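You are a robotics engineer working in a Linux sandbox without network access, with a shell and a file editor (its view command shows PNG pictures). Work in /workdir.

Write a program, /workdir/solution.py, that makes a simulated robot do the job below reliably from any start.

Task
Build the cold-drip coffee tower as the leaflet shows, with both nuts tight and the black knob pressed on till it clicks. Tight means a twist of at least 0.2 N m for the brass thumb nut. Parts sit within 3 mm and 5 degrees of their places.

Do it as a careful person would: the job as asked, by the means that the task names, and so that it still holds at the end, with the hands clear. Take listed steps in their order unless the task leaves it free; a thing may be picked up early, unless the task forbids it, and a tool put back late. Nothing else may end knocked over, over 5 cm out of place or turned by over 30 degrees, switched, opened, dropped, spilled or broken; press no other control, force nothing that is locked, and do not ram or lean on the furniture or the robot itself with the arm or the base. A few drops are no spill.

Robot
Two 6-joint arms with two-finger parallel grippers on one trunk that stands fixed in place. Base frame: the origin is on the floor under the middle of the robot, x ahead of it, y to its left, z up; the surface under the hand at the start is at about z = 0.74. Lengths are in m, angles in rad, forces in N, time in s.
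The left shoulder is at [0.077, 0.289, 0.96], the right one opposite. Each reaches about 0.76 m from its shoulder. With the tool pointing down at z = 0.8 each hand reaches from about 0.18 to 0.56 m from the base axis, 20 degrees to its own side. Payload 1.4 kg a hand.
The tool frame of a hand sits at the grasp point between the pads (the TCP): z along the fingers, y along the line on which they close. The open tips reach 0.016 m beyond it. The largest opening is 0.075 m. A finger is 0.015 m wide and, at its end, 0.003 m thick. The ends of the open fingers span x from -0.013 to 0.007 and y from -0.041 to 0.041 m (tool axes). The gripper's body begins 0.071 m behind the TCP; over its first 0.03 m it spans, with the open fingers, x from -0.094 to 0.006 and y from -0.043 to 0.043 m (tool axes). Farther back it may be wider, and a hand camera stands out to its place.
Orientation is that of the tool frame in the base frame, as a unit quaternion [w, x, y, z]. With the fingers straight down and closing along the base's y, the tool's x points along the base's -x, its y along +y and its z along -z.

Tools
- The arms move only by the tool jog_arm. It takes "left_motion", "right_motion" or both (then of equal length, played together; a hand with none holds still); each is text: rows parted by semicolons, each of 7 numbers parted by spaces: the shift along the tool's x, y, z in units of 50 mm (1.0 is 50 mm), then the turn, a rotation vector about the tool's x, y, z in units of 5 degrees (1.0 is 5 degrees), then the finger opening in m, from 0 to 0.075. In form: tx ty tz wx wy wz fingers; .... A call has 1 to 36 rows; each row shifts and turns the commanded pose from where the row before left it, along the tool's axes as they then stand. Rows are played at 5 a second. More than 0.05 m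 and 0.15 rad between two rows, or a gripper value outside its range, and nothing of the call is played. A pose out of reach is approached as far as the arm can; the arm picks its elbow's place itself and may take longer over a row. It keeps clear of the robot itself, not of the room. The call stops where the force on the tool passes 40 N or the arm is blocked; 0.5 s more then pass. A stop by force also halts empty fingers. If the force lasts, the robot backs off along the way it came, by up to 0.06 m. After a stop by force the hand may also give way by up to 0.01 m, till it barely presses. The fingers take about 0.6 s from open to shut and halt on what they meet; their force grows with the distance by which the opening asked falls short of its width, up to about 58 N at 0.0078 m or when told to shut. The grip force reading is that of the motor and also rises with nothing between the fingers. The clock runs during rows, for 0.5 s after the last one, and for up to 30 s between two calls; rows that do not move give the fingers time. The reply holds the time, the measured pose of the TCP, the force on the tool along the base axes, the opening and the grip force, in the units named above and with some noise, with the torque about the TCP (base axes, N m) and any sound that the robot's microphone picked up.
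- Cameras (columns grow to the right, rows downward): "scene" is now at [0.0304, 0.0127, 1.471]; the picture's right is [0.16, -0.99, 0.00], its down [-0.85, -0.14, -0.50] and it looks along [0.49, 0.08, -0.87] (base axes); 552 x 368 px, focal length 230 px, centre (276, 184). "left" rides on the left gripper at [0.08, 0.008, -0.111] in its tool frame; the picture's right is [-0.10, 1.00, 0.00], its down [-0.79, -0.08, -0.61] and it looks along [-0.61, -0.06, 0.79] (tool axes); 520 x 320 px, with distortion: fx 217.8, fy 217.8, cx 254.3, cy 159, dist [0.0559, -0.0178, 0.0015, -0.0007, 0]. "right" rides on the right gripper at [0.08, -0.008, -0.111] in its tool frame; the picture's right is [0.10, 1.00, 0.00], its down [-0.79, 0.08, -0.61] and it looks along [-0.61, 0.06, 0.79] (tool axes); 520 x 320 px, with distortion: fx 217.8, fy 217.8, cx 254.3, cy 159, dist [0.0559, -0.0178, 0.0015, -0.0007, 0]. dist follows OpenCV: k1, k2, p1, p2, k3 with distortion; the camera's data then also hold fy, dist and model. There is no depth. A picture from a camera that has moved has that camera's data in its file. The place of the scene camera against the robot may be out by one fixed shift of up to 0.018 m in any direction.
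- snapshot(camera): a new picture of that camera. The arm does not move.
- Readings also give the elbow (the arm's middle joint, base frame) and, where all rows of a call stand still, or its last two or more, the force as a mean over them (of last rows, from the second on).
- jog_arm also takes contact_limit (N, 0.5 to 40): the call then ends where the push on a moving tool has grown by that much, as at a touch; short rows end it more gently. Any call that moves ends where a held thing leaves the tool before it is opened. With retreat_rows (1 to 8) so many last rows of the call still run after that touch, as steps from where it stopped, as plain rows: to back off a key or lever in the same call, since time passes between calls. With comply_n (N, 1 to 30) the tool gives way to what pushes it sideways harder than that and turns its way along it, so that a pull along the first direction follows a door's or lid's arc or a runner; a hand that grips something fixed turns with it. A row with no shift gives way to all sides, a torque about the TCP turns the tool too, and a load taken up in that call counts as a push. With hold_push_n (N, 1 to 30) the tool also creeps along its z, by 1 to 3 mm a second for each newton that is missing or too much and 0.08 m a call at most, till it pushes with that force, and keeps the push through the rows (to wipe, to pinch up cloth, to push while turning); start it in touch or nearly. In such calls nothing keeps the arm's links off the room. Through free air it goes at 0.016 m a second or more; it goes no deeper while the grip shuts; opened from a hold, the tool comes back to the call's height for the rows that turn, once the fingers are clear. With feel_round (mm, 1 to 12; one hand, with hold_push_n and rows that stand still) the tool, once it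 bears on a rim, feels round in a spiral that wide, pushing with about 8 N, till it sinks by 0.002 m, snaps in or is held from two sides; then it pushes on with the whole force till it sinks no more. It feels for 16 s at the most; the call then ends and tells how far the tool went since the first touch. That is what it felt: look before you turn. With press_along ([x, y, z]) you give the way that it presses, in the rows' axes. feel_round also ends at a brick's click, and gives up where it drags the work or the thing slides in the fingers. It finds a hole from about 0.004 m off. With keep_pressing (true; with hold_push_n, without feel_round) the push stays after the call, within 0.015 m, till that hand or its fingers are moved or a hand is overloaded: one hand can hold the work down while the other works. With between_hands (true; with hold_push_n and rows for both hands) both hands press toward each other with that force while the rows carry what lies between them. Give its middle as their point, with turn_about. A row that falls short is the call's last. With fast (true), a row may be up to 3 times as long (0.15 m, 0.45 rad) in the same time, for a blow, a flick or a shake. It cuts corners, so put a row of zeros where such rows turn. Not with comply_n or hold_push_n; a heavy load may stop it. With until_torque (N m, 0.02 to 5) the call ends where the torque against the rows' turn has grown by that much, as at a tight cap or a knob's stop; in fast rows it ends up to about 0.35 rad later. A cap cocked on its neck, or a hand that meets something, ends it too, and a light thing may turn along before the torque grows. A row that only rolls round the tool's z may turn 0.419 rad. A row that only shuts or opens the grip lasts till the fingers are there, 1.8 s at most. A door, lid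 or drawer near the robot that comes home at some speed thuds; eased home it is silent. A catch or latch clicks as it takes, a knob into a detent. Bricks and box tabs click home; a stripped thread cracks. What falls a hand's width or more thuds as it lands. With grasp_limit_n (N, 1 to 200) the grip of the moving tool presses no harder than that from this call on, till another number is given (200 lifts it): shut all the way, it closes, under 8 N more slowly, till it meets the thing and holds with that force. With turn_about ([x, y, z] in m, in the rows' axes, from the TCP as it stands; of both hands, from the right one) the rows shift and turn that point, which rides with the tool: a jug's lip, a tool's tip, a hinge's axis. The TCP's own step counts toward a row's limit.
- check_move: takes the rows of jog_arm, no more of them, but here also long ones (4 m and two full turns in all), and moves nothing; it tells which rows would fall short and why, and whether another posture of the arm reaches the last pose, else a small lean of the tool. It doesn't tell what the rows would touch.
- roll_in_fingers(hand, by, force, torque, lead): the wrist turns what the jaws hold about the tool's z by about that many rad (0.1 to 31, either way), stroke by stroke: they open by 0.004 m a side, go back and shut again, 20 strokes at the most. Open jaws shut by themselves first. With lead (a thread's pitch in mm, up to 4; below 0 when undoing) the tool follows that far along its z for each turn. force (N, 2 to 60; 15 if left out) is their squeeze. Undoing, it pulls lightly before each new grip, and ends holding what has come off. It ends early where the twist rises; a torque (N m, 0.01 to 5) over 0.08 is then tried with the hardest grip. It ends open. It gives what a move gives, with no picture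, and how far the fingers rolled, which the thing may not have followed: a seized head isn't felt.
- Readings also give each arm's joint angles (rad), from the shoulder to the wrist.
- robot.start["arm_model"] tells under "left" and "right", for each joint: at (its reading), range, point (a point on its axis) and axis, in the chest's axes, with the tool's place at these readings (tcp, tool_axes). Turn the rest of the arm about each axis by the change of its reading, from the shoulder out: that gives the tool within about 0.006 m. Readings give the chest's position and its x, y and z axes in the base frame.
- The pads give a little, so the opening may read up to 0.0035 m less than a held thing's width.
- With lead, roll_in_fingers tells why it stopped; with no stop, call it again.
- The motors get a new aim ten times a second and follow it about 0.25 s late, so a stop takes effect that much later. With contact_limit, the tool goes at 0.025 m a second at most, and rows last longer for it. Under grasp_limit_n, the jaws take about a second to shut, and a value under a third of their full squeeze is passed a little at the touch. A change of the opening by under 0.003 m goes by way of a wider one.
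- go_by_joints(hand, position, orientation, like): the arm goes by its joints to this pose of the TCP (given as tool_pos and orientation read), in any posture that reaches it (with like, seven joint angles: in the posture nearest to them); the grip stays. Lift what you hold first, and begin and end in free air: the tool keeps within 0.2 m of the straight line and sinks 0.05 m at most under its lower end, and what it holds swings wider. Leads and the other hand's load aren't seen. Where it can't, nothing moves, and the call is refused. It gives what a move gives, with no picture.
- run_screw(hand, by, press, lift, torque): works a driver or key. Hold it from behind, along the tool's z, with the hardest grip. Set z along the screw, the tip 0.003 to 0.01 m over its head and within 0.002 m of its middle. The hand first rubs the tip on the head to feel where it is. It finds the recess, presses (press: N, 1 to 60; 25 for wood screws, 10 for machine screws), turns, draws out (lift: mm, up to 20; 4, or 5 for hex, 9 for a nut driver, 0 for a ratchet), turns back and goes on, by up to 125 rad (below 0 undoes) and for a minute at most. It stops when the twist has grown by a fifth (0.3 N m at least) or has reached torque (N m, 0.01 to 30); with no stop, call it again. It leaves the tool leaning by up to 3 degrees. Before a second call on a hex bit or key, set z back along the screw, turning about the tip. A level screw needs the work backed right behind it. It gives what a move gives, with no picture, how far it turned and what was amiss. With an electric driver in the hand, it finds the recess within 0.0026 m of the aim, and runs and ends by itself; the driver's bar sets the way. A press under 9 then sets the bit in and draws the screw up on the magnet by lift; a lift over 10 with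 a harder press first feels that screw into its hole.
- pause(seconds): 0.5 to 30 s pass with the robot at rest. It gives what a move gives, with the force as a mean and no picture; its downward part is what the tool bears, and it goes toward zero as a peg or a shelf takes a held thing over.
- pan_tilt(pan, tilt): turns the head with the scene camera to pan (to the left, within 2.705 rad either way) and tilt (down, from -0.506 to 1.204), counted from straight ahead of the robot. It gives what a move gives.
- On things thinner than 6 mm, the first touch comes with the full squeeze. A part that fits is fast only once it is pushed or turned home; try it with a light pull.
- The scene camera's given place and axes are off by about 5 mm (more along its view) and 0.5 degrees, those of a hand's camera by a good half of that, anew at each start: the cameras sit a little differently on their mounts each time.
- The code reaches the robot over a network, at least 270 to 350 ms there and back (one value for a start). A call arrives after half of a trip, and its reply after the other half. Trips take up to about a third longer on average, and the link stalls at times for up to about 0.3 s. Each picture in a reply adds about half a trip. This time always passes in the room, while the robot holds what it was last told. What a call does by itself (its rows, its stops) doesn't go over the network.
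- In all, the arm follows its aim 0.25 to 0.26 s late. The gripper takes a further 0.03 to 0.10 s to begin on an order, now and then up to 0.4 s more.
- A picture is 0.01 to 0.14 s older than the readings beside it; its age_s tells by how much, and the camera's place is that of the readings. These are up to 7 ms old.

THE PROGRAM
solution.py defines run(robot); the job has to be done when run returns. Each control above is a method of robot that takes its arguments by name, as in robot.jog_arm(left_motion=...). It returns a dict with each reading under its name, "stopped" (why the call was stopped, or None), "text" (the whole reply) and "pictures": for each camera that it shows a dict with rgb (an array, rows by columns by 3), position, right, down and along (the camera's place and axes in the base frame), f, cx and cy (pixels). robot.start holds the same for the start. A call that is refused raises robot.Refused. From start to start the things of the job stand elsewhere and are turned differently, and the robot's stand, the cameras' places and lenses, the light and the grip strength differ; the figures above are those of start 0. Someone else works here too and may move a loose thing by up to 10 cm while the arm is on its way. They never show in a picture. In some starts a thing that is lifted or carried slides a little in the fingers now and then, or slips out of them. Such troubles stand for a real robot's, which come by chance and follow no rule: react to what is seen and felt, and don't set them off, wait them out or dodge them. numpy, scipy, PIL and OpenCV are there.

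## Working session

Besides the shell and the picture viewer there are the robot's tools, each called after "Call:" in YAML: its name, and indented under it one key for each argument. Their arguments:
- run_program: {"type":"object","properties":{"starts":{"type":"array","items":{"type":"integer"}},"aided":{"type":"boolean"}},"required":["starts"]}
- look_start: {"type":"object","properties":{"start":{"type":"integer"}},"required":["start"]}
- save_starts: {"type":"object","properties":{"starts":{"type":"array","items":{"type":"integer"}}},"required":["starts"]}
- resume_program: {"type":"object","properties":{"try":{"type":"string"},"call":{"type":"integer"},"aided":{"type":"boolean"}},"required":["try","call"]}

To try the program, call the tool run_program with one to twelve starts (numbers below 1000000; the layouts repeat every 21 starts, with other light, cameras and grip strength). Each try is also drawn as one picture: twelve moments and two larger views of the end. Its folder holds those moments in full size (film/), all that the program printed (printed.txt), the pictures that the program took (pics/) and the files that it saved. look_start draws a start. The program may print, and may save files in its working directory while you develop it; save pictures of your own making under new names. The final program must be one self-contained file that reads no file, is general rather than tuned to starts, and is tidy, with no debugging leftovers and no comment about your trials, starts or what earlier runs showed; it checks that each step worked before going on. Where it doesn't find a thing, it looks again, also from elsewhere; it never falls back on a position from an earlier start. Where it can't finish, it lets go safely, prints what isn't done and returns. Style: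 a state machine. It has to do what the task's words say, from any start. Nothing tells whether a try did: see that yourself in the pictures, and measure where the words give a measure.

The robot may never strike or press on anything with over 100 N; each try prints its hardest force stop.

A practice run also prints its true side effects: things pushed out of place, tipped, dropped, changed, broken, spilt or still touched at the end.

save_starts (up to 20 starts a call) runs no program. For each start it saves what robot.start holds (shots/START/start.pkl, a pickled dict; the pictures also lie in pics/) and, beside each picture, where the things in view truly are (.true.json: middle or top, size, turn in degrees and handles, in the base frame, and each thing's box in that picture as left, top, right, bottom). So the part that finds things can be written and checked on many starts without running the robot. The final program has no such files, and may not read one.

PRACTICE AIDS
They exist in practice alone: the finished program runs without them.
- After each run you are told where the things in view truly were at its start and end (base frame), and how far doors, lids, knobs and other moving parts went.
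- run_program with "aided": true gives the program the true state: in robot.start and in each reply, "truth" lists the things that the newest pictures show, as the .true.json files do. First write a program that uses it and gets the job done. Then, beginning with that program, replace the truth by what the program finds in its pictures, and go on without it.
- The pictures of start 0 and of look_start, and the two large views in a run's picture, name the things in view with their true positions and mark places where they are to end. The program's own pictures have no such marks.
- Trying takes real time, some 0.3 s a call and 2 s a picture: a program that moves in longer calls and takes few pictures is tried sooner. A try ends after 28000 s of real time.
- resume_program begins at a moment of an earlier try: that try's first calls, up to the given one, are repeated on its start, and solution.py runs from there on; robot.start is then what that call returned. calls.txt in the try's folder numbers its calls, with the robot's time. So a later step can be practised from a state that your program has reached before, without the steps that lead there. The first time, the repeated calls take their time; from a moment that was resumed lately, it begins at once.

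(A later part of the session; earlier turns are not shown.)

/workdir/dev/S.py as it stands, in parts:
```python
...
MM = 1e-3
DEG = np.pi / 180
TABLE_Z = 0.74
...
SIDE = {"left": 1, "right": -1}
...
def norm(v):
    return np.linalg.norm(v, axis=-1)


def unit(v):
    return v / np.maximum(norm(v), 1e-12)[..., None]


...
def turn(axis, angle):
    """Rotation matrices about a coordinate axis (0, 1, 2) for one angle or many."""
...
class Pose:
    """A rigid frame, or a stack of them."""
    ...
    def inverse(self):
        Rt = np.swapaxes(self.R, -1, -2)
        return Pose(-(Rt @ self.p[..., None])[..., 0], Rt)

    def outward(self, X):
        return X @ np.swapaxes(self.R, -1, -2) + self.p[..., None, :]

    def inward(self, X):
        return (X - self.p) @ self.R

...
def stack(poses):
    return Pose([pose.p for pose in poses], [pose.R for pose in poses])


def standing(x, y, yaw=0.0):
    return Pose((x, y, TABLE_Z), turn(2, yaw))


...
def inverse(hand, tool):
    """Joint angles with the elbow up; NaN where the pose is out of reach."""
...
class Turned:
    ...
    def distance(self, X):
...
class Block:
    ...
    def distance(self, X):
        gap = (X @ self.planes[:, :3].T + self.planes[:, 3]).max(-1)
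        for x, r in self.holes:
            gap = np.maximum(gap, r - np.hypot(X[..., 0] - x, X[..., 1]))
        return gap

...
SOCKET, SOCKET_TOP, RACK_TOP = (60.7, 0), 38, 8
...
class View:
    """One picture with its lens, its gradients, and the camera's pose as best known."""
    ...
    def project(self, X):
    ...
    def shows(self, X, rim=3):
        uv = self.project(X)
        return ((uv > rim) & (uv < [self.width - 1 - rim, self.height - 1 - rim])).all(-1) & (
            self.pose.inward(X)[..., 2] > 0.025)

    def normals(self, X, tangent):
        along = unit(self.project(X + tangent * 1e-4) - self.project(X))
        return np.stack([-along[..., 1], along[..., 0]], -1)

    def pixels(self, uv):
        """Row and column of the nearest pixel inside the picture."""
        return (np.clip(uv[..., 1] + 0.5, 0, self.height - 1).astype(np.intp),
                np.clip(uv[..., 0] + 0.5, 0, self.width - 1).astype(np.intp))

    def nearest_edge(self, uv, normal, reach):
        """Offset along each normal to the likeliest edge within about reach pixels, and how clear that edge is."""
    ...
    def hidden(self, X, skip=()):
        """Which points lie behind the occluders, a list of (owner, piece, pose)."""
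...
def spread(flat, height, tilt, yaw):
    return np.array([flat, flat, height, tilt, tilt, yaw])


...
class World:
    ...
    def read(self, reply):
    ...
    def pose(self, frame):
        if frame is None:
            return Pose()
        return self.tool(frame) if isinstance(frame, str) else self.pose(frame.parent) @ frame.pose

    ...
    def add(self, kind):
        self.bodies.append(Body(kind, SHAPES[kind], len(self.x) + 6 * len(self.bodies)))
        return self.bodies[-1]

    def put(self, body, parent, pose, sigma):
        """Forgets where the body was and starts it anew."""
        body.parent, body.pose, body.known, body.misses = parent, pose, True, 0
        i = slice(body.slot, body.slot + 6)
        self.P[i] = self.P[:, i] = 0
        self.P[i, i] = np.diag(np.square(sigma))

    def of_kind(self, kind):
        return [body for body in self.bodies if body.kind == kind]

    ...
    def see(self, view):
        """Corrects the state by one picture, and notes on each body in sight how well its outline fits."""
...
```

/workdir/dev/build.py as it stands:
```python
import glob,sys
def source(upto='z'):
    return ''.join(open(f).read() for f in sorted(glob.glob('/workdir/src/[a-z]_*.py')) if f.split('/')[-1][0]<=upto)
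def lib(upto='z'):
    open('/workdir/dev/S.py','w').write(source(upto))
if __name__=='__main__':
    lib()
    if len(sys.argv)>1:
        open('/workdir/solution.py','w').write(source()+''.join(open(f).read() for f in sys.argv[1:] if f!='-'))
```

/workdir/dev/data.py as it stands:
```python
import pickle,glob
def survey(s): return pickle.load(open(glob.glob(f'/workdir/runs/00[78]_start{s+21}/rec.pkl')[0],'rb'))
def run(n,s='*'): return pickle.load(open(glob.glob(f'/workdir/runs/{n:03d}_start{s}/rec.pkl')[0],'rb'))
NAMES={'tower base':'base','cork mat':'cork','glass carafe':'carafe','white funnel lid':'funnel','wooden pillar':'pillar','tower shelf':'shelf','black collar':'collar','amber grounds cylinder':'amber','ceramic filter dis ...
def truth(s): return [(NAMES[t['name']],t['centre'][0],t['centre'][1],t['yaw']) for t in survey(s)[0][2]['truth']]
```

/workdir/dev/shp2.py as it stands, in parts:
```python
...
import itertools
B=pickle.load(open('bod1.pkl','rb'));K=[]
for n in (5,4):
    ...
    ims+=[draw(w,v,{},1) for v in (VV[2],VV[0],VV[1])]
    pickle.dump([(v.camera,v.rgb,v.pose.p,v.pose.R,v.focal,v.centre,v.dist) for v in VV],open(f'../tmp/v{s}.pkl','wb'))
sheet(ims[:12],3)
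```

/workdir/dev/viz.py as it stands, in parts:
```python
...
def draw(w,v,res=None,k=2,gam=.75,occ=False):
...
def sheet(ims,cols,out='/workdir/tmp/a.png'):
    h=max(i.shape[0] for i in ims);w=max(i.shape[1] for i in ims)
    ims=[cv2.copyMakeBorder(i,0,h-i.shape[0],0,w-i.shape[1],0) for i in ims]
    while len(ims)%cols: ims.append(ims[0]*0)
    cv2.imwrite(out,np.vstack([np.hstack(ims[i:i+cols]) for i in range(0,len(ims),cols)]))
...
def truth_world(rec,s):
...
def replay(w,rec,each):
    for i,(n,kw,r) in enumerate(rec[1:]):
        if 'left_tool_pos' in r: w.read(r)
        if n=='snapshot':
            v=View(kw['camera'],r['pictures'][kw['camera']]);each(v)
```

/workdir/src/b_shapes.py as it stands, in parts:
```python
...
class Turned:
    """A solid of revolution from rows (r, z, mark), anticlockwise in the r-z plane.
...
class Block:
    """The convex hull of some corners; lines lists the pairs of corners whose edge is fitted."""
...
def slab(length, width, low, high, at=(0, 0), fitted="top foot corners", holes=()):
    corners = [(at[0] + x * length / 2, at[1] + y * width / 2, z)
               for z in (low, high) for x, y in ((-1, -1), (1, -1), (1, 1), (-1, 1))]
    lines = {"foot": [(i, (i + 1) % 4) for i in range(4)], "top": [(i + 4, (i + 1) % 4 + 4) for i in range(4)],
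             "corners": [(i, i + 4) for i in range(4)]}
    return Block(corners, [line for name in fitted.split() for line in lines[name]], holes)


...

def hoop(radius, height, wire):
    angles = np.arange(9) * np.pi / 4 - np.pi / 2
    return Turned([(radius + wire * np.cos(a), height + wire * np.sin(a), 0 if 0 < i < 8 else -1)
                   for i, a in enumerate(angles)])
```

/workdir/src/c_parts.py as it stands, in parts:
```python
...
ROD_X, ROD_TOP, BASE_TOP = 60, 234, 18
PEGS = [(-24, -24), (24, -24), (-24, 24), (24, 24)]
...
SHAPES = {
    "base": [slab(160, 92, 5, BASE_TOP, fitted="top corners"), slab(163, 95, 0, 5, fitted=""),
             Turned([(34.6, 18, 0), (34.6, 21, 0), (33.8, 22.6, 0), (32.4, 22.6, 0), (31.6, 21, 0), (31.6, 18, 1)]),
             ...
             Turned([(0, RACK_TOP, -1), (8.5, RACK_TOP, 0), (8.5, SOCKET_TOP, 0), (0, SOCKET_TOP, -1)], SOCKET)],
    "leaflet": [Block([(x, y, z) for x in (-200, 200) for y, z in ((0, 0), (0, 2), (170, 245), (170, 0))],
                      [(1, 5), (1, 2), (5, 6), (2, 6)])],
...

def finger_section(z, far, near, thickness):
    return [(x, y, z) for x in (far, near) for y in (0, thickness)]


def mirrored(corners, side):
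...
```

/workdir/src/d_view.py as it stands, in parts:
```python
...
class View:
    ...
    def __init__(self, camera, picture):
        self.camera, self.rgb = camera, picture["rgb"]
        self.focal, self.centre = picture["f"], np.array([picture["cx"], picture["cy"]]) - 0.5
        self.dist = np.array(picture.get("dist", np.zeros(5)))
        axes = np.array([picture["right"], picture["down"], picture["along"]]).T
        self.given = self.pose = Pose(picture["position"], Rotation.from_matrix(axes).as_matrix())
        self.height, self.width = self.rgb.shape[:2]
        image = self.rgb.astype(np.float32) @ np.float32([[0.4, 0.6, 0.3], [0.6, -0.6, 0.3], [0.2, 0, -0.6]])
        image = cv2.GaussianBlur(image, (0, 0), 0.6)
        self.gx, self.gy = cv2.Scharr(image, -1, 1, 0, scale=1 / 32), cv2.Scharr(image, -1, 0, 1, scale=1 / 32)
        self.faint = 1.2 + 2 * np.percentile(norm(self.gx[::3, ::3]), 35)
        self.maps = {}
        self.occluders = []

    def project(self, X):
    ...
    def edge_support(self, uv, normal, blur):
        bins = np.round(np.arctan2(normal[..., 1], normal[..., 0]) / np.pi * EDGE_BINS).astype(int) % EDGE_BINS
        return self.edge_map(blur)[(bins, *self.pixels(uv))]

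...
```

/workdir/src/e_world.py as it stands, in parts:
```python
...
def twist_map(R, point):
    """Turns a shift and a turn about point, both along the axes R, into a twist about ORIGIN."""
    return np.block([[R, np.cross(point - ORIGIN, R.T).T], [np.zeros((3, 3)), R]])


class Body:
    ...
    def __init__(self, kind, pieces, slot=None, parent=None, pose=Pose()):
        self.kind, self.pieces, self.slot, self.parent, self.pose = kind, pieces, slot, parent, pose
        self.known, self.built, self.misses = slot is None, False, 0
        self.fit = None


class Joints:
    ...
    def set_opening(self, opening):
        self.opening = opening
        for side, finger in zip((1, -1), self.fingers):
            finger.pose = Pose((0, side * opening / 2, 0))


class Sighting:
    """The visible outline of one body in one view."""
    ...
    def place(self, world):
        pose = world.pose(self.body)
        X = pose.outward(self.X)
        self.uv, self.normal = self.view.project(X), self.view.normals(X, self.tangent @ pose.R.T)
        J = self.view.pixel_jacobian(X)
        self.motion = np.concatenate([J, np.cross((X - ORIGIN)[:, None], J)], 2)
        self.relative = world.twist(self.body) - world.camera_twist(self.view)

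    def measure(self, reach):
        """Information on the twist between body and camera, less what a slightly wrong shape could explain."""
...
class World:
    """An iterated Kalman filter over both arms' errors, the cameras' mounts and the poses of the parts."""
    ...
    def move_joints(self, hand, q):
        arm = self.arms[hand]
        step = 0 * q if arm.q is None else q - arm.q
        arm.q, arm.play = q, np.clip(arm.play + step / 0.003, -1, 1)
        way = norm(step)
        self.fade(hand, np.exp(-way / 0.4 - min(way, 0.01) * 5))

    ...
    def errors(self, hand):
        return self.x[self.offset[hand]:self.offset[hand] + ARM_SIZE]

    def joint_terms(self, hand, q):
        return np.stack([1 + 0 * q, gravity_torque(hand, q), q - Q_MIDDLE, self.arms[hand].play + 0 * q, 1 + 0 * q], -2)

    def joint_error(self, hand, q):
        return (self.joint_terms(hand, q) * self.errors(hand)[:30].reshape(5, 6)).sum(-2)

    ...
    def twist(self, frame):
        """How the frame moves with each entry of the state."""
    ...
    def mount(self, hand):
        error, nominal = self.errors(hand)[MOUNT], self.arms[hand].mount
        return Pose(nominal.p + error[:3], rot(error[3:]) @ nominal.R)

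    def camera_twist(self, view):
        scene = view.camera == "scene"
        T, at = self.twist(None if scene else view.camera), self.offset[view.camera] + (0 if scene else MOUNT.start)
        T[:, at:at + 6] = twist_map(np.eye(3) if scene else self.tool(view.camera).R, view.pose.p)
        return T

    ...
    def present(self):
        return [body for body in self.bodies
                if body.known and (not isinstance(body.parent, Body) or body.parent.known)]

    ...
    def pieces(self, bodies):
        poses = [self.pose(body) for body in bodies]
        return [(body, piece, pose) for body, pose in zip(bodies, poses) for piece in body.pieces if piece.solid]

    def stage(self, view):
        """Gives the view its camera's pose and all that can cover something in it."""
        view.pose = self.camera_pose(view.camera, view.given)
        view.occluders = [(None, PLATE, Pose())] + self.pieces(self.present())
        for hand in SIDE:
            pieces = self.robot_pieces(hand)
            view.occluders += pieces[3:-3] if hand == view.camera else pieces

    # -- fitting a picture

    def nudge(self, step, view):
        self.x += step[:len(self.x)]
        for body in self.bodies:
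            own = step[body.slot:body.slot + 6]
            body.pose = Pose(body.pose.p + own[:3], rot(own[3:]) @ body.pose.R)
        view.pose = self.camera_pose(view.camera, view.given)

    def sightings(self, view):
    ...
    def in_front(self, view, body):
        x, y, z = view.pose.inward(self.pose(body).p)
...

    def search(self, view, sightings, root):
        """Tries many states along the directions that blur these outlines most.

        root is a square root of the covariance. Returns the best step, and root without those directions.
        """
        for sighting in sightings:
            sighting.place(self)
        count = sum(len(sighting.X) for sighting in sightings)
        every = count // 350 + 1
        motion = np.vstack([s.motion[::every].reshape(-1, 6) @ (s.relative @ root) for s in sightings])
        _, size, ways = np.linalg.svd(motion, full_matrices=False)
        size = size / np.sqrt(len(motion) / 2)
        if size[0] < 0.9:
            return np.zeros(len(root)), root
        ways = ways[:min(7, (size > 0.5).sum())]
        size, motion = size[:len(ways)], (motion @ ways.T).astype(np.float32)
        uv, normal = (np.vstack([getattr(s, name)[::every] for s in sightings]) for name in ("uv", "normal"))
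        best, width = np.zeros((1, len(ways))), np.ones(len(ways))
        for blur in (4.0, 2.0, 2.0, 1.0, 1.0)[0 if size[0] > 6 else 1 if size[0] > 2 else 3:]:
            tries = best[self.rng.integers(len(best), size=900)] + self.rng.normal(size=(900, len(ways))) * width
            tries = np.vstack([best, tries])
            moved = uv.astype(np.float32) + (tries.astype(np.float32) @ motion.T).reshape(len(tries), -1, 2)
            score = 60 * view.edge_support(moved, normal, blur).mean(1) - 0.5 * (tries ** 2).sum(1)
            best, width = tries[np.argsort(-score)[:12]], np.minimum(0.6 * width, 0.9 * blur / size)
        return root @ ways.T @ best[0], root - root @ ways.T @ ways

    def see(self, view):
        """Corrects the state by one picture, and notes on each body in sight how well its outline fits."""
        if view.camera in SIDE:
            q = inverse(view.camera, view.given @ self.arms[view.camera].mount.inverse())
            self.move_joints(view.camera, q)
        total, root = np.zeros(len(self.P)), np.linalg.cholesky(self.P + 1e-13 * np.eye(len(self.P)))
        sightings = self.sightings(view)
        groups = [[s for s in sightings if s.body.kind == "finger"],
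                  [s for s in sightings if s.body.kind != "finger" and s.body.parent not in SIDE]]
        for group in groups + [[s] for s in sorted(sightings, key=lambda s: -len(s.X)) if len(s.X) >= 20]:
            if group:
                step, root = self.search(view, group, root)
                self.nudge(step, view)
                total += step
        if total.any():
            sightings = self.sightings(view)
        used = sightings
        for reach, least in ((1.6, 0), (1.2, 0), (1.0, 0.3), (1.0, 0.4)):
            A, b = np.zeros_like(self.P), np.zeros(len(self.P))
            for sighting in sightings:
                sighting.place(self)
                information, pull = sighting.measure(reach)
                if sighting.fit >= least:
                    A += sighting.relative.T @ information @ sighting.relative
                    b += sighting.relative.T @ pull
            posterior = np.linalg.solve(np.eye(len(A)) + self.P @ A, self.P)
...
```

View /workdir/tmp/a.png

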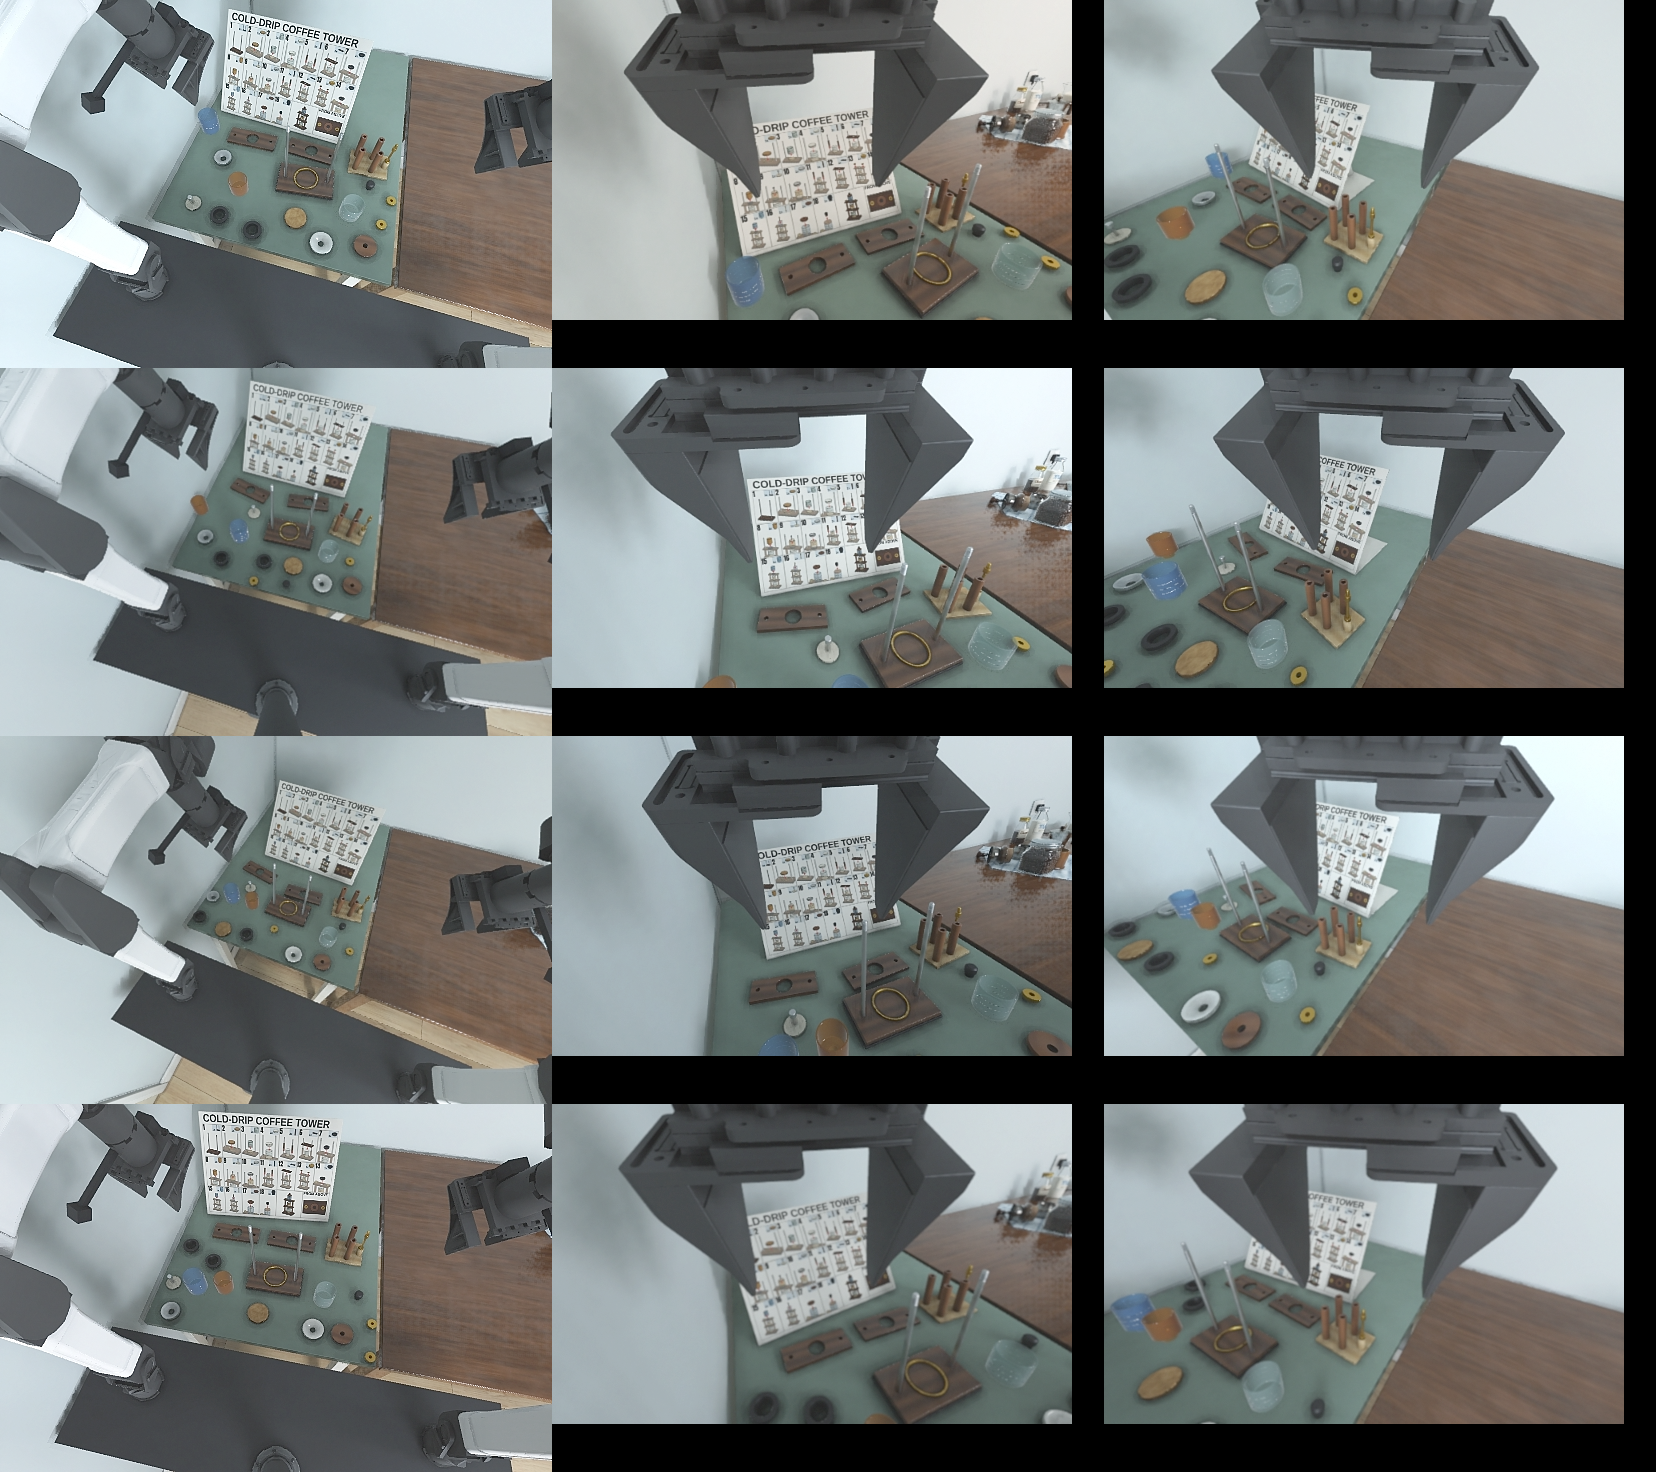

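```bash
cd /workdir/dev; cat > leaf.py <<'E'
from viz import *
from scipy.optimize import least_squares
def load(s):
    out=[]
    for cam,rgb,p,R,f,c,d in pickle.load(open(f'../tmp/v{s}.pkl','rb')):
        v=View(cam,dict(rgb=rgb,f=f,cx=c[0]+.5,cy=c[1]+.5,dist=d,right=R[:,0],down=R[:,1],along=R[:,2],position=p));out.append(v)
    return out
def corners(x):
    X,Y,yaw,W,dy,h,z0=x
    return standing(X,Y,yaw).outward(np.array([[-W/2,dy,h],[W/2,dy,h],[W/2,0,z0],[-W/2,0,z0]]))
ims=[]
for s,uv in ((0,[(229,10),(372,36),(349,143),(218,121)]),(3,[(251,13),(376,33),(344,130),(243,98)]),(9,[(199,7),(342,13),(331,117),(206,108)])):
    V=load(s);sc=V[2]
    r=least_squares(lambda x:np.r_[(sc.project(corners(x))-uv).ravel(),x[6]*1e4],[.65,.15,-1.57,.38,.15,.25,0]);x=r.x;print(x*1e3,r.cost)
    for reach in (4,3,2,1.5,1.2,1,1):
        C=corners(x);t=np.linspace(.05,.95,30)[:,None];M=[]
        pts=lambda C:np.vstack([C[i]*(1-t)+C[(i+1)%4]*t for i in range(4)])
        X=pts(C);T=np.repeat(unit(np.roll(C,-1,0)-C),30,0)
        for v in V:
            k=v.shows(X);
            if k.sum()<5: continue
            u=v.project(X[k]);n=v.normals(X[k],T[k]);off,cl=v.nearest_edge(u,n,reach);M.append((v,k,u+n*off[:,None],n,cl))
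        x=least_squares(lambda x:np.concatenate([((v.project(pts(corners(x))[k])-u)*n).sum(1)*cl for v,k,u,n,cl in M]),x,loss='cauchy',f_scale=.4*reach,x_scale=.01).x
    print(x*1e3)
    for v in (V[2],V[1],V[4]):
        im=v.rgb[:,:,::-1].copy()
        for p in v.project(X[v.shows(X)]): cv2.circle(im,(int(p[0]+.5),int(p[1]+.5)),0,(0,0,255),-1)
        ims.append(im)
sheet(ims,3)
E
python3 leaf.py
```

```text
[  611.3    171.19 -1529.     436.61   227.4    228.79     0.  ] 12.264991230586533
[  624.61   180.57 -1617.01   428.71   172.38   245.92    -0.03]
[  677.3    134.42 -1630.95   425.73   168.28   254.67     0.  ] 14.347075892276948
[  665.32   132.2  -1632.58   420.47   147.86   259.62     4.21]
[  668.03   168.6  -1446.26   437.04   190.38   239.03    -0.  ] 2.3648672067745053
[  660.49   168.64 -1461.59   420.93   148.22   259.72     3.9 ]
```

View /workdir/tmp/a.png

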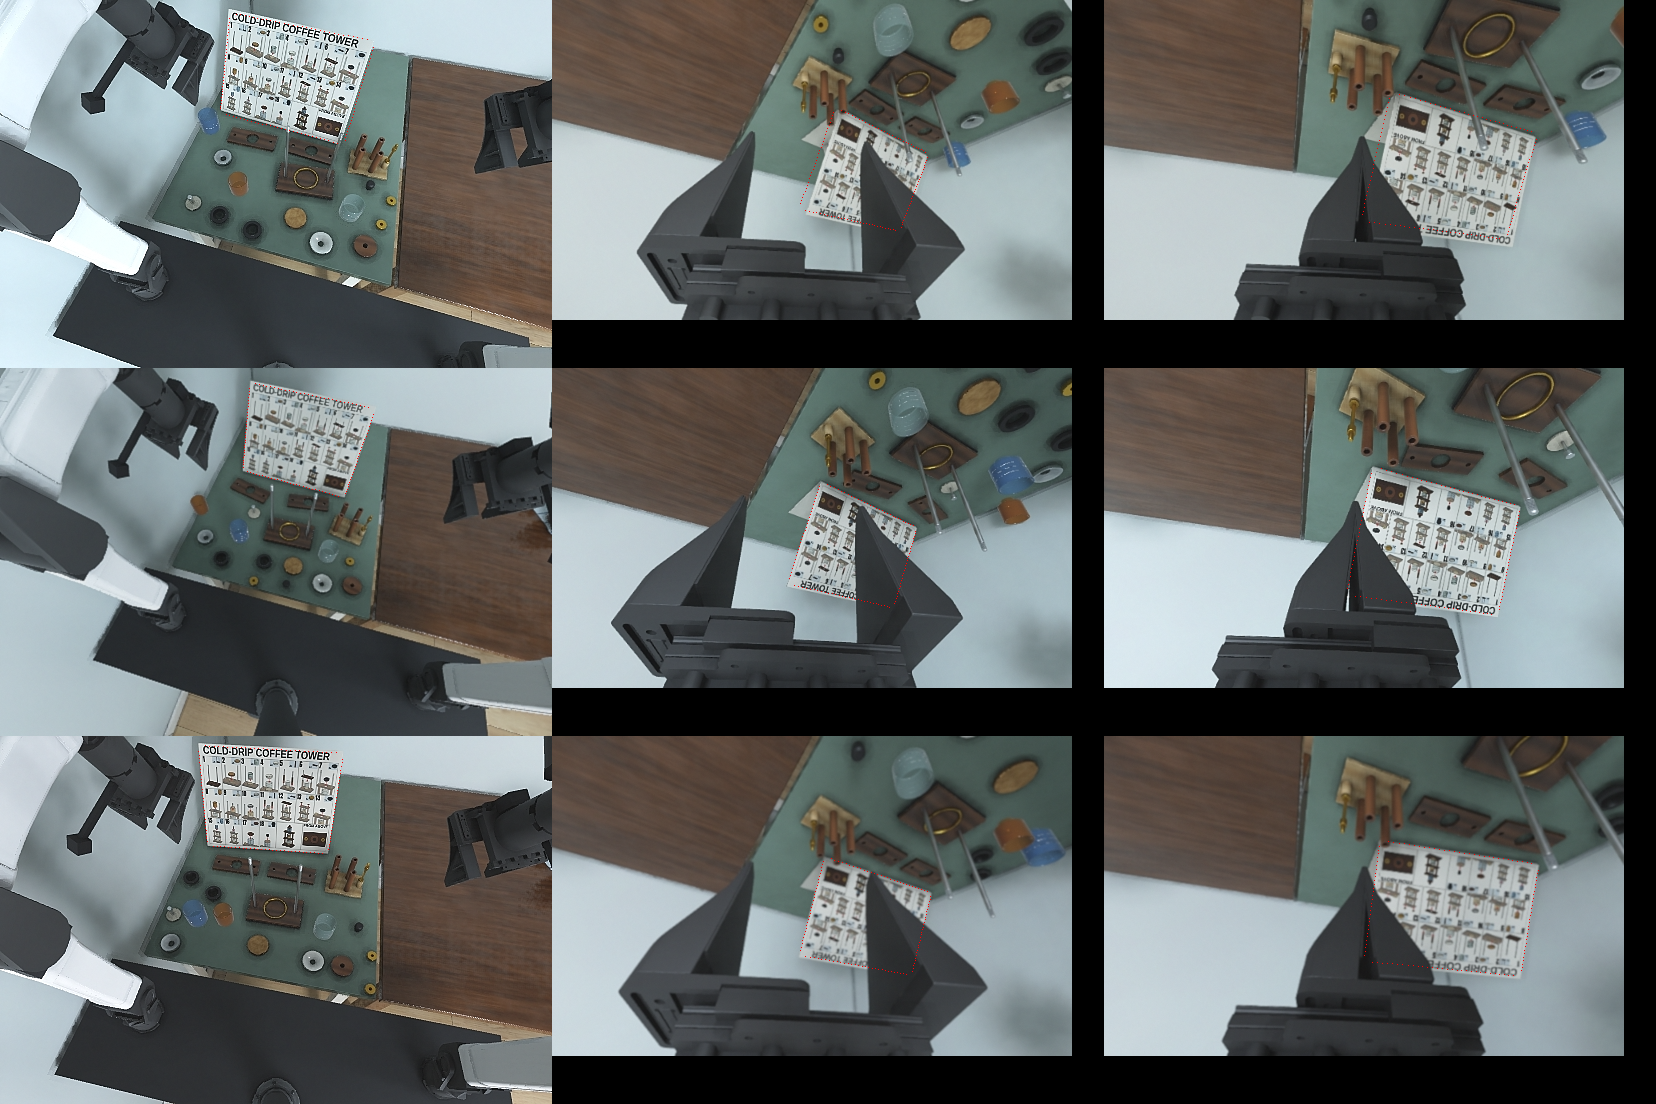

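```bash
cd /workdir; python3 - <<'E'
s=open('src/c_parts.py').read()
a=s.index('    "base": [');b=s.index('    "cork"')
s=s[:a]+'''    "base": [slab(158.5, 92.5, 7, 17.7, fitted="top"), slab(160, 92.5, 7, 16, fitted="foot"),
             slab(163, 95, 1.5, 5, fitted="foot"), Turned([(34.5, 18, 1), (34.5, 23, 1), (31, 23, 1), (31, 18, 1)]),
             *[Turned([(0, 18, -1), (4, 18, 0), (4, 231, 0), (2.5, ROD_TOP, 0), (0, ROD_TOP, -1)], (x, 0))
               for x in (-ROD_X, ROD_X)]],
'''+s[b:]
a=s.index('    "leaflet": [');b=s.index('}\n\n\ndef finger_section')
s=s[:a]+'''    "leaflet": [Block([(x, y, z) for x in (-210.5, 210.5) for y, z in ((3, 0), (0, 4), (148, 260), (152, 0))],
                      [(1, 5), (1, 2), (5, 6), (2, 6)])],
'''+s[b:]
open('src/c_parts.py','w').write(s)
s=open('src/b_shapes.py').read()
s=s[:s.index('\n\ndef hoop')]
open('src/b_shapes.py','w').write(s)
E
cat > src/f_find.py <<'E'


# ---------------------------------------------------------------- finding parts on the table

def ring(radius, height, count=10):
    return [(radius * np.cos(a), radius * np.sin(a), height) for a in np.arange(count) * 2 * np.pi / count]


def lattice(xs, ys, height):
    return [(x, y, height) for x in xs for y in ys]


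# Where each part shows which colour.
PROBES = {
    "leaflet": [("paper", [(x, 0.577 * z, z) for x in range(-200, 201, 25) for z in (12, 60, 130)])],
    "base": [("walnut", lattice((-72, -48, 48, 72), (-38, -20, 20, 38), 18) + ring(18, 18, 4)), ("brass", ring(33, 22))],
    "rack": [("birch", lattice((-35, 0, 40, 68), (-36, 0, 36), 8)),
             ("cherry", [(x, y, z) for x, y in PEGS for z in (45, 70, 92)])],
    "shelf": [("walnut", lattice((-70, -48, -26, 26, 48, 70), (-22, 22), 9) + lattice((-44, -30, 30, 44), (0,), 9))],
    "flask": [("blue", ring(20, 30) + ring(20, 62))],
    "amber": [("amber", ring(17, 28) + ring(17, 54))],
    "cork": [("cork", ring(24, 9) + ring(11, 9, 5))],
    "lid": [("cherry", ring(24, 11) + ring(14, 11, 5))],
    "funnel": [("white", ring(23, 13))],
    "dish": [("steel", ring(20, 12))],
    "filter": [("ceramic", ring(16, 5))],
    "collar": [("black", ring(20, 14))],
    "nut": [("brass", ring(9, 11))],
    "knob": [("black", ring(6, 11, 5) + ring(6, 21, 5))],
    "carafe": [("glass", ring(20, 14) + ring(20, 44))],
}
GRID = 0.003
GRID_X, GRID_Y = np.arange(0.12, 0.84, GRID), np.arange(-0.36, 0.63, GRID)


def grid_points(height):
    return np.stack(np.broadcast_arrays(GRID_X[:, None], GRID_Y, TABLE_Z + height), -1)


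class Tones:
    """A view's colours against the table's green, where no known thing covers the table."""

    def __init__(self, view):
        self.view, self.spots = view, {}
        columns, rows = np.meshgrid(np.arange(1, view.width, 3.0), np.arange(1, view.height, 3.0))
        lens = np.array([[view.focal, 0, view.centre[0]], [0, view.focal, view.centre[1]], [0, 0, 1]])
        rays = cv2.undistortPoints(np.stack([columns, rows], -1).reshape(-1, 1, 2), lens, view.dist)[:, 0]
        rays = np.c_[rays, np.ones(len(rays))] @ view.pose.R.T
        self.ground = view.pose.p + rays * ((TABLE_Z - view.pose.p[2]) / np.minimum(rays[:, 2:], -0.2))
        self.coarse = columns.shape
        self.mask()
        light = np.log(view.rgb.astype(np.float32) + 12)
        tones = light @ np.float32([[1 / 3, 1, 0], [1 / 3, -1, -1], [1 / 3, 0, 1]])
        middle = (abs(self.ground[:, :2] - [0.42, 0.15]) < [0.2, 0.3]).all(1)
        sample = tones[1::3, 1::3].reshape(-1, 3)[middle & (self.free[1::3, 1::3].ravel() > 0)]
        self.usable = len(sample) > 300
        if self.usable:
            greenness = -sample[:, 1] - 0.5 * sample[:, 2]
            self.tones = tones - np.median(sample[greenness > np.percentile(greenness, 55)], axis=0)

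    def mask(self):
        covered = self.view.hidden(self.ground).reshape(self.coarse).astype(np.uint8)
        covered = cv2.resize(cv2.dilate(covered, np.ones((2, 2))), None, fx=3, fy=3, interpolation=cv2.INTER_NEAREST)
        self.free = np.ones((self.view.height, self.view.width), np.float32)
        self.free[:len(covered), :covered.shape[1]] -= covered[:self.view.height, :self.view.width]
E
cd dev; python3 build.py; cat > col.py <<'E'
from viz import *
B=pickle.load(open('bod1.pkl','rb'));C={}
for s in range(20):
    rec=data.survey(s);w=truth_world(rec,s)
    if s==0:
        for k,(p,R) in zip(['knob','nut','nut','lid'],B[16:20]): w.put(w.add(k),None,standing(*p[:2]),spread(2e-3,1e-4,1e-3,.01))
    def each(v):
        res=w.see(v);T=Tones(v)
        if not T.usable: return
        for b in res:
            if b.kind not in PROBES or res[b].fit<.4: continue
            for c,X in PROBES[b.kind]:
                X=w.pose(b).outward(np.array(X)*MM);k=v.shows(X)&~v.hidden(X,[b]+(w.of_kind('pillar') if b.kind=='rack' and c=='cherry' else []))
                C.setdefault((c,b.kind),[]).append(T.tones[v.pixels(v.project(X[k]))])
        X=grid_points(0)[60:160:7,90:230:7].reshape(-1,3);X=X[v.shows(X)];px=v.pixels(v.project(X));C.setdefault(('green',''),[]).append(T.tones[px][T.free[px]>0])
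    replay(w,rec,each)
for k,L in sorted(C.items()):
    A=np.vstack(L);q=np.percentile(A,[10,50,90],axis=0);print(k,len(A),q[1],(q[2]-q[0])/2.56)
E
time python3 col.py
```

```text
('amber', 'amber') 2191 [-0.16  0.48 -0.29] [0.08 0.06 0.07]
('birch', 'rack') 1289 [ 0.16  0.29 -0.19] [0.19 0.03 0.03]
('black', 'collar') 2052 [-0.59  0.14  0.09] [0.07 0.02 0.02]
('black', 'knob') 80 [-0.63  0.14  0.1 ] [0.22 0.02 0.02]
('blue', 'flask') 2034 [ 0.05 -0.11  0.31] [0.09 0.04 0.04]
('brass', 'base') 1528 [-0.07  0.32 -0.27] [0.23 0.03 0.09]
('brass', 'nut') 120 [ 0.16  0.33 -0.6 ] [0.09 0.02 0.09]
('ceramic', 'filter') 1248 [0.4  0.16 0.01] [0.11 0.01 0.01]
('cherry', 'lid') 52 [-0.15  0.41 -0.09] [0.09 0.04 0.04]
('cherry', 'rack') 1735 [-0.32  0.45 -0.13] [0.22 0.05 0.06]
('cork', 'cork') 1749 [ 0.02  0.37 -0.29] [0.08 0.01 0.02]
('glass', 'carafe') 2932 [ 0.17 -0.01  0.05] [0.13 0.02 0.01]
('green', '') 20998 [-0.01  0.01  0.  ] [0.12 0.02 0.01]
('steel', 'dish') 881 [0.32 0.1  0.09] [0.1  0.01 0.01]
('walnut', 'base') 3117 [-0.32  0.32 -0.03] [0.08 0.04 0.03]
('walnut', 'shelf') 4662 [-0.3   0.31 -0.02] [0.08 0.03 0.02]
('white', 'funnel') 1164 [0.58 0.13 0.06] [0.07 0.01 0.01]
real	1m3.028s
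user	1m2.076s
sys	0m0.487s
```

```bash
cd /workdir; python3 - <<'E'
s=open('src/f_find.py').read()
s=s.replace('''# Where each part shows which colour.''','''# Mean and spread of brightness, red against green and blue against green, all relative to the table's green.
COLOURS = {
    "green": ((0, 0, 0), (0.35, 0.04, 0.035)), "paper": ((0.55, 0.15, 0.04), (0.25, 0.04, 0.04)),
    "walnut": ((-0.31, 0.31, -0.02), (0.2, 0.07, 0.05)), "cherry": ((-0.24, 0.43, -0.11), (0.28, 0.08, 0.08)),
    "birch": ((0.16, 0.29, -0.19), (0.3, 0.06, 0.06)), "cork": ((0.02, 0.37, -0.29), (0.2, 0.04, 0.05)),
    "brass": ((0.08, 0.33, -0.48), (0.3, 0.06, 0.19)), "black": ((-0.6, 0.14, 0.09), (0.22, 0.05, 0.04)),
    "amber": ((-0.16, 0.48, -0.29), (0.2, 0.11, 0.11)), "blue": ((0.05, -0.11, 0.31), (0.25, 0.08, 0.09)),
    "glass": ((0.18, -0.01, 0.05), (0.2, 0.04, 0.025)), "white": ((0.58, 0.13, 0.06), (0.16, 0.03, 0.025)),
    "steel": ((0.32, 0.1, 0.09), (0.18, 0.03, 0.025)), "ceramic": ((0.4, 0.16, 0.01), (0.2, 0.03, 0.025)),
}
# Where each part shows which colour, in the order in which the parts are sought.''')
s=s.replace('self.view, self.spots = view, {}','self.view, self.spots, self.likeness = view, {}, {}')
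s+='''
    def on_grid(self, colour, height):
        """How like the colour the grid's points at this height look, and which of them are in plain sight."""
        if colour not in self.likeness:
            mean, sigma = np.float32(COLOURS[colour])
            self.likeness[colour] = np.exp(-0.5 * (((self.tones - mean) / sigma) ** 2).sum(2))
        if height not in self.spots:
            X = grid_points(height * MM)
            self.spots[height] = np.where(self.view.shows(X)[..., None], self.view.project(X), -9).astype(np.float32)
        return np.stack([cv2.remap(layer, self.spots[height], None, cv2.INTER_LINEAR)
                         for layer in (self.likeness[colour] * self.free, self.free)], -1)


class Table:
    """The green table's rectangle; a wall rises from its left edge."""

    def __init__(self, green):
        green = cv2.morphologyEx(green.astype(np.uint8), cv2.MORPH_OPEN, np.ones((3, 3)))
        _, labels, stats, _ = cv2.connectedComponentsWithStats(cv2.dilate(green, np.ones((11, 11))))
        cells = grid_points(0)[(labels == 1 + stats[1:, 4].argmax()) & (green > 0), :2]
        centre, size, angle = cv2.minAreaRect(cells.astype(np.float32))
        quarter = round(angle / 90)
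        self.pose, self.half = standing(*centre, (angle - 90 * quarter) * DEG), np.roll(size, quarter) / 2

    def inside(self, X):
        return (self.half - abs(self.pose.inward(X)[..., :2])).min(-1)

    def wall_gap(self, X):
        return self.half[1] - self.pose.inward(X)[..., 1]


class Finder:
    """Seeks parts that stand on the table in some views: by colour over a grid, then by their outlines."""

    def __init__(self, world, views):
        self.world, self.views = world, views
        for view in views:
            world.restage(view)
        self.tones = [tones for tones in map(Tones, views) if tones.usable]

    def seen(self, colour, height):
        return sum((tones.on_grid(colour, height) for tones in self.tones),
                   np.zeros((len(GRID_X), len(GRID_Y), 2), np.float32))

    def table(self):
        green = self.seen("green", 0)
        return Table(green[..., 0] > 0.15 + 0.3 * green[..., 1])

    def colour_peaks(self, kind, allowed, count):
        groups = [(self.seen(colour, z), np.array([p for p in points if p[2] == z]) * MM)
                  for colour, points in PROBES[kind] for z in {p[2] for p in points}]
        yaws = {"base": np.arange(0, 180, 10), "shelf": np.arange(0, 180, 10), "rack": np.arange(0, 360, 12),
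                "leaflet": np.arange(-120, -59, 4)}.get(kind, np.zeros(1)) * DEG
        scores = []
        for yaw in yaws:
            total, probes = 0, 0
            for layer, points in groups:
                padded = np.pad(layer, ((90, 90), (90, 90), (0, 0)))
                for i, j in 90 + np.round(points @ turn(2, yaw).T / GRID).astype(int)[:, :2]:
                    total, probes = total + padded[i:i + len(GRID_X), j:j + len(GRID_Y)], probes + 1
            scores.append(total[..., 0] / (total[..., 1] + 0.25 * probes))
        score, best = np.max(scores, 0) * allowed, np.argmax(scores, 0)
        peaks = []
        while len(peaks) < count and score.max() > max([0.15] + [0.5 * peak for peak, _ in peaks]):
            i, j = np.unravel_index(score.argmax(), score.shape)
            peaks.append((score[i, j], standing(GRID_X[i], GRID_Y[j], yaws[best[i, j]])))
            score[max(i - 4, 0):i + 5, max(j - 4, 0):j + 5] = 0
        return peaks

    def sightings(self, family):
        found = []
        for view in self.views:
            others, view.occluders = view.occluders, view.occluders + self.world.pieces(family)
            found += [Sighting(self.world, view, body) for body in family if self.world.in_front(view, body)]
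            view.occluders = others
        return [sighting.place(self.world) for sighting in found if len(sighting.X) >= 8]

    def outline_fit(self, family, pose):
        """Shifts and turns the pose to where the outline fits best; gives the fit and that pose."""
        body = family[0]
        body.parent, body.pose = None, pose
        reach = 0.02 if body.kind == "leaflet" else 0.008
        swing = 0 if body.round else 0.06 if body.kind == "leaflet" else 0.12
        sightings = self.sightings(family)
        if not sightings:
            return 0, pose
        best = np.zeros(3)
        for blur, width in ((2.0, 1), (1.0, 0.35), (1.0, 0.12)):
            tries = best + self.world.rng.uniform(-1, 1, (300 if swing else 120, 3)) * [reach, reach, swing] * width
            twists = (twist_map(np.eye(3), pose.p)[:, [0, 1, 5]] @ tries.T).astype(np.float32)
            score = 0
            for s in sightings:
                every = len(s.X) // 60 + 1
                moved = s.uv[::every] + np.moveaxis(s.motion[::every] @ twists, 2, 0)
                score = score + s.view.edge_support(moved, s.normal[::every], blur).sum(1)
            best = tries[np.argmax(score)]
        body.pose = standing(*(pose.p[:2] + best[:2]), pose.yaw + best[2])
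        for sighting in sightings:
            sighting.place(self.world).measure(1.0)
        weights = np.array([min(len(s.X), 40) * s.share for s in sightings])
        return weights @ [s.fit for s in sightings] / (weights.sum() + 2), body.pose

    def find(self, body, allowed):
        """Puts the body where it is found among the allowed cells of the grid; tells whether it was."""
        family = [body] + [other for other in self.world.bodies if other.parent is body and other.known]
        before, allowed = (body.parent, body.pose), allowed.copy()
        for other in self.world.present():
            if other.parent is None:
                near = norm(grid_points(0) - other.pose.p) < other.pieces[0].bound + 0.03
                X = other.pose.inward(grid_points(0.003)[near])
                allowed[near] &= np.min([piece.distance(X) for piece in other.pieces if piece.solid], 0) > 0.01
        tried = []
        for colour, pose in self.colour_peaks(body.kind, allowed, 5):
            fit, pose = self.outline_fit(family, pose)
            tried.append((fit * np.sqrt(colour), fit, colour, pose))
        body.parent, body.pose = before
        score, fit, colour, pose = max(tried, key=lambda entry: entry[0], default=(0, 0, 0, None))
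        self.log = [(round(t[0], 2), round(t[1], 2), round(float(t[2]), 2)) for t in sorted(tried, key=lambda t: -t[0])[:3]]
        if score < 0.2:
            return False
        self.world.put(body, None, pose, spread(0.01, 2e-4, 1e-3, 1e-3 if body.round else 0.05))
        for view in self.views:
            view.occluders = view.occluders + self.world.pieces(family)
        for tones in self.tones:
            tones.mask()
        return True
'''
open('src/f_find.py','w').write(s)
s=open('src/e_world.py').read()
s=s.replace('''        self.fit = None
''','''        self.round = kind not in ("base", "shelf", "rack", "leaflet")
''')
s=s.replace('''        self.relative = world.twist(self.body) - world.camera_twist(self.view)
''','''        return self

    def relate(self, world):
        """Adds how body and camera move against each other with each entry of the state."""
        self.relative = world.twist(self.body) - world.camera_twist(self.view)
        return self.place(world)
''')
s=s.replace("sighting.place(self)\n","sighting.relate(self)\n")
s=s.replace('''    # -- fitting a picture
''','''    def restage(self, view):
        """The same for a view that was taken before the arms last moved."""
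        now = self.posture()
        self.set_posture(view.posture)
        self.stage(view)
        self.set_posture(now)

    def posture(self):
        return {hand: (arm.q, arm.opening) for hand, arm in self.arms.items()}

    def set_posture(self, posture):
        for hand, (q, opening) in posture.items():
            self.arms[hand].q = q
            self.arms[hand].set_opening(opening)

    def view(self, camera, picture):
        """A view of a new picture, whose camera data give the joints more finely than the readings do."""
        view = View(camera, picture)
        if camera in SIDE:
            self.move_joints(camera, inverse(camera, view.given @ self.arms[camera].mount.inverse()))
        view.posture = self.posture()
        return view

    # -- fitting a picture
''')
s=s.replace('''        if view.camera in SIDE:
            q = inverse(view.camera, view.given @ self.arms[view.camera].mount.inverse())
            self.move_joints(view.camera, q)
        total''','''        total''')
s=s.replace("        used = sightings\n","")
open('src/e_world.py','w').write(s)
s=open('src/d_view.py').read()
s=s.replace("        self.occluders = []\n","        self.occluders, self.posture = [], None\n")
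open('src/d_view.py','w').write(s)
s=open('dev/viz.py').read()
s=s.replace("v=View(kw['camera'],r['pictures'][kw['camera']]);each(v)","each(w.view(kw['camera'],r['pictures'][kw['camera']]))")
open('dev/viz.py','w').write(s)
E
cd dev; python3 build.py; cat > t3.py <<'E'
from viz import *
import sys
COUNT={'shelf':2,'collar':2,'nut':2}
def survey(s,verbose=False):
    rec=data.survey(s);w=World(rec[0][2])
    for k in PROBES:
        for i in range(COUNT.get(k,1)): w.add(k)
    rack=w.of_kind('rack')[0]
    for x,y in PEGS: w.put(w.add('pillar'),rack,Pose((x*MM,y*MM,RACK_TOP*MM)),spread(4e-4,1e-4,4e-3,1e-3))
    w.put(w.add('needle'),rack,Pose(np.r_[SOCKET,SOCKET_TOP]*MM),spread(4e-4,1e-4,8e-3,1e-3))
    V=[];fits={}
    def seek(views):
        t=time.time();F=Finder(w,views);tb=F.table();ok=tb.inside(grid_points(0))>-0.01
        for b in w.bodies:
            if not b.known:
                r=F.find(b,ok)
                if verbose or not r: print('  ',len(views),b.kind,r,F.log)
        if verbose: print(time.time()-t,tb.pose.p,tb.pose.yaw,tb.half)
        return tb
    def see(v):
        for b,x in w.see(v).items(): fits.setdefault(b,[]).append(x.fit)
    pend=[]
    def each(v):
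        V.append(v)
        if len(V)==3:
            seek([v]);see(v);see(V[0]);see(V[1])
        elif len(V)>3: see(v)
    replay(w,rec,each)
    for b in w.bodies:
        if b.known and b.parent is None and np.median(fits.get(b,[0]))<.35: print('   drop',b.kind,np.round(fits.get(b,[0]),1));b.known=False
    w.table=seek(V)
    T=data.truth(s);E=[]
    for k,x,y,yaw in T:
        d=[w.pose(b).p[:2]-[x,y] for b in w.of_kind(k) if b.known]
        E.append(min(d,key=norm) if d else [1,1])
    E=np.array(E)*1e3;m=np.median(E,0)
    print(s,'shift',m,'worst',T[norm(E-m).argmax()][0],'%.1f'%norm(E-m).max(),'table',w.table.half,'%.2f'%w.table.pose.yaw,'low fits',[(b.kind,round(float(np.median(f)),2)) for b,f in fits.items() if np.median(f)<.5])
    w.restage(V[2]);return w,V
if __name__=='__main__':
    ims=[]
    for s in map(int,sys.argv[1:]):
        w,V=survey(s,len(sys.argv)==2);v=V[2];w.set_posture(v.posture);im=draw(w,v,None,2)
        c=w.table.pose.outward(np.array([[a*w.table.half[0],b*w.table.half[1],0] for a,b in((1,1),(1,-1),(-1,-1),(-1,1))]))
        cv2.polylines(im,[(v.project(c)*2).astype(int)],True,(0,255,255));ims.append(im[60:620,240:880])
        pickle.dump(w,open(f'../tmp/w{s}.pkl','wb'))
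    sheet(ims,3,'../tmp/s%s.png'%sys.argv[1])
E
time python3 t3.py 0
```

```text
   1 leaflet True [(np.float64(0.56), np.float64(0.84), 0.45), (np.float64(0.38), np.float64(0.58), 0.43), (np.float64(0.35), np.float64(0.54), 0.43)]
   1 base True [(np.float64(0.45), np.float64(0.7), 0.42), (np.float64(0.18), np.float64(0.31), 0.34), (np.float64(0.16), np.float64(0.26), 0.37)]
   1 rack True [(np.float64(0.43), np.float64(0.71), 0.36), (np.float64(0.25), np.float64(0.43), 0.34), (np.float64(0.21), np.float64(0.39), 0.3)]
   1 shelf True [(np.float64(0.65), np.float64(0.8), 0.66), (np.float64(0.63), np.float64(0.79), 0.64), (np.float64(0.59), np.float64(0.74), 0.63)]
   1 shelf True [(np.float64(0.56), np.float64(0.71), 0.63), (np.float64(0.31), np.float64(0.44), 0.51), (np.float64(0.3), np.float64(0.41), 0.55)]
   1 flask True [(np.float64(0.57), np.float64(0.67), 0.74), (np.float64(0.56), np.float64(0.66), 0.73), (np.float64(0.33), np.float64(0.41), 0.66)]
   1 amber True [(np.float64(0.65), np.float64(0.79), 0.68), (np.float64(0.61), np.float64(0.8), 0.58), (np.float64(0.51), np.float64(0.79), 0.41)]
   1 cork True [(np.float64(0.58), np.float64(0.77), 0.57), (np.float64(0.44), np.float64(0.68), 0.41), (np.float64(0.42), np.float64(0.69), 0.38)]
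   1 lid True [(np.float64(0.7), np.float64(0.83), 0.71), (np.float64(0.53), np.float64(0.82), 0.42), (np.float64(0.34), np.float64(0.53), 0.41)]
   1 funnel True [(np.float64(0.76), np.float64(0.89), 0.73), (np.float64(0.41), np.float64(0.63), 0.42)]
   1 dish True [(np.float64(0.61), np.float64(0.79), 0.59), (np.float64(0.12), np.float64(0.19), 0.43), (np.float64(0.11), np.float64(0.17), 0.44)]
   1 filter True [(np.float64(0.56), np.float64(0.75), 0.54), (np.float64(0.36), np.float64(0.66), 0.29)]
   1 collar True [(np.float64(0.61), np.float64(0.73), 0.7), (np.float64(0.46), np.float64(0.58), 0.64)]
   1 collar True [(np.float64(0.58), np.float64(0.72), 0.64)]
   1 nut True [(np.float64(0.55), np.float64(0.73), 0.57), (np.float64(0.51), np.float64(0.69), 0.53)]
   1 nut True [(np.float64(0.51), np.float64(0.7), 0.53)]
   1 knob True [(np.float64(0.61), np.float64(0.86), 0.5), (np.float64(0.28), np.float64(0.49), 0.33)]
   1 carafe True [(np.float64(0.6), np.float64(0.77), 0.61), (np.float64(0.58), np.float64(0.74), 0.63), (np.float64(0.54), np.float64(0.72), 0.56)]
1.7726032733917236 [0.53 0.11 0.74] 0.007142749926998435 [0.31 0.32]
0.3384521007537842 [0.53 0.11 0.74] 0.0 [0.31 0.32]
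0 shift [ 1.94 -2.75] worst filter 2.1 table [0.31 0.32] 0.00 low fits []
real	0m6.521s
user	0m5.990s
sys	0m0.340s
```

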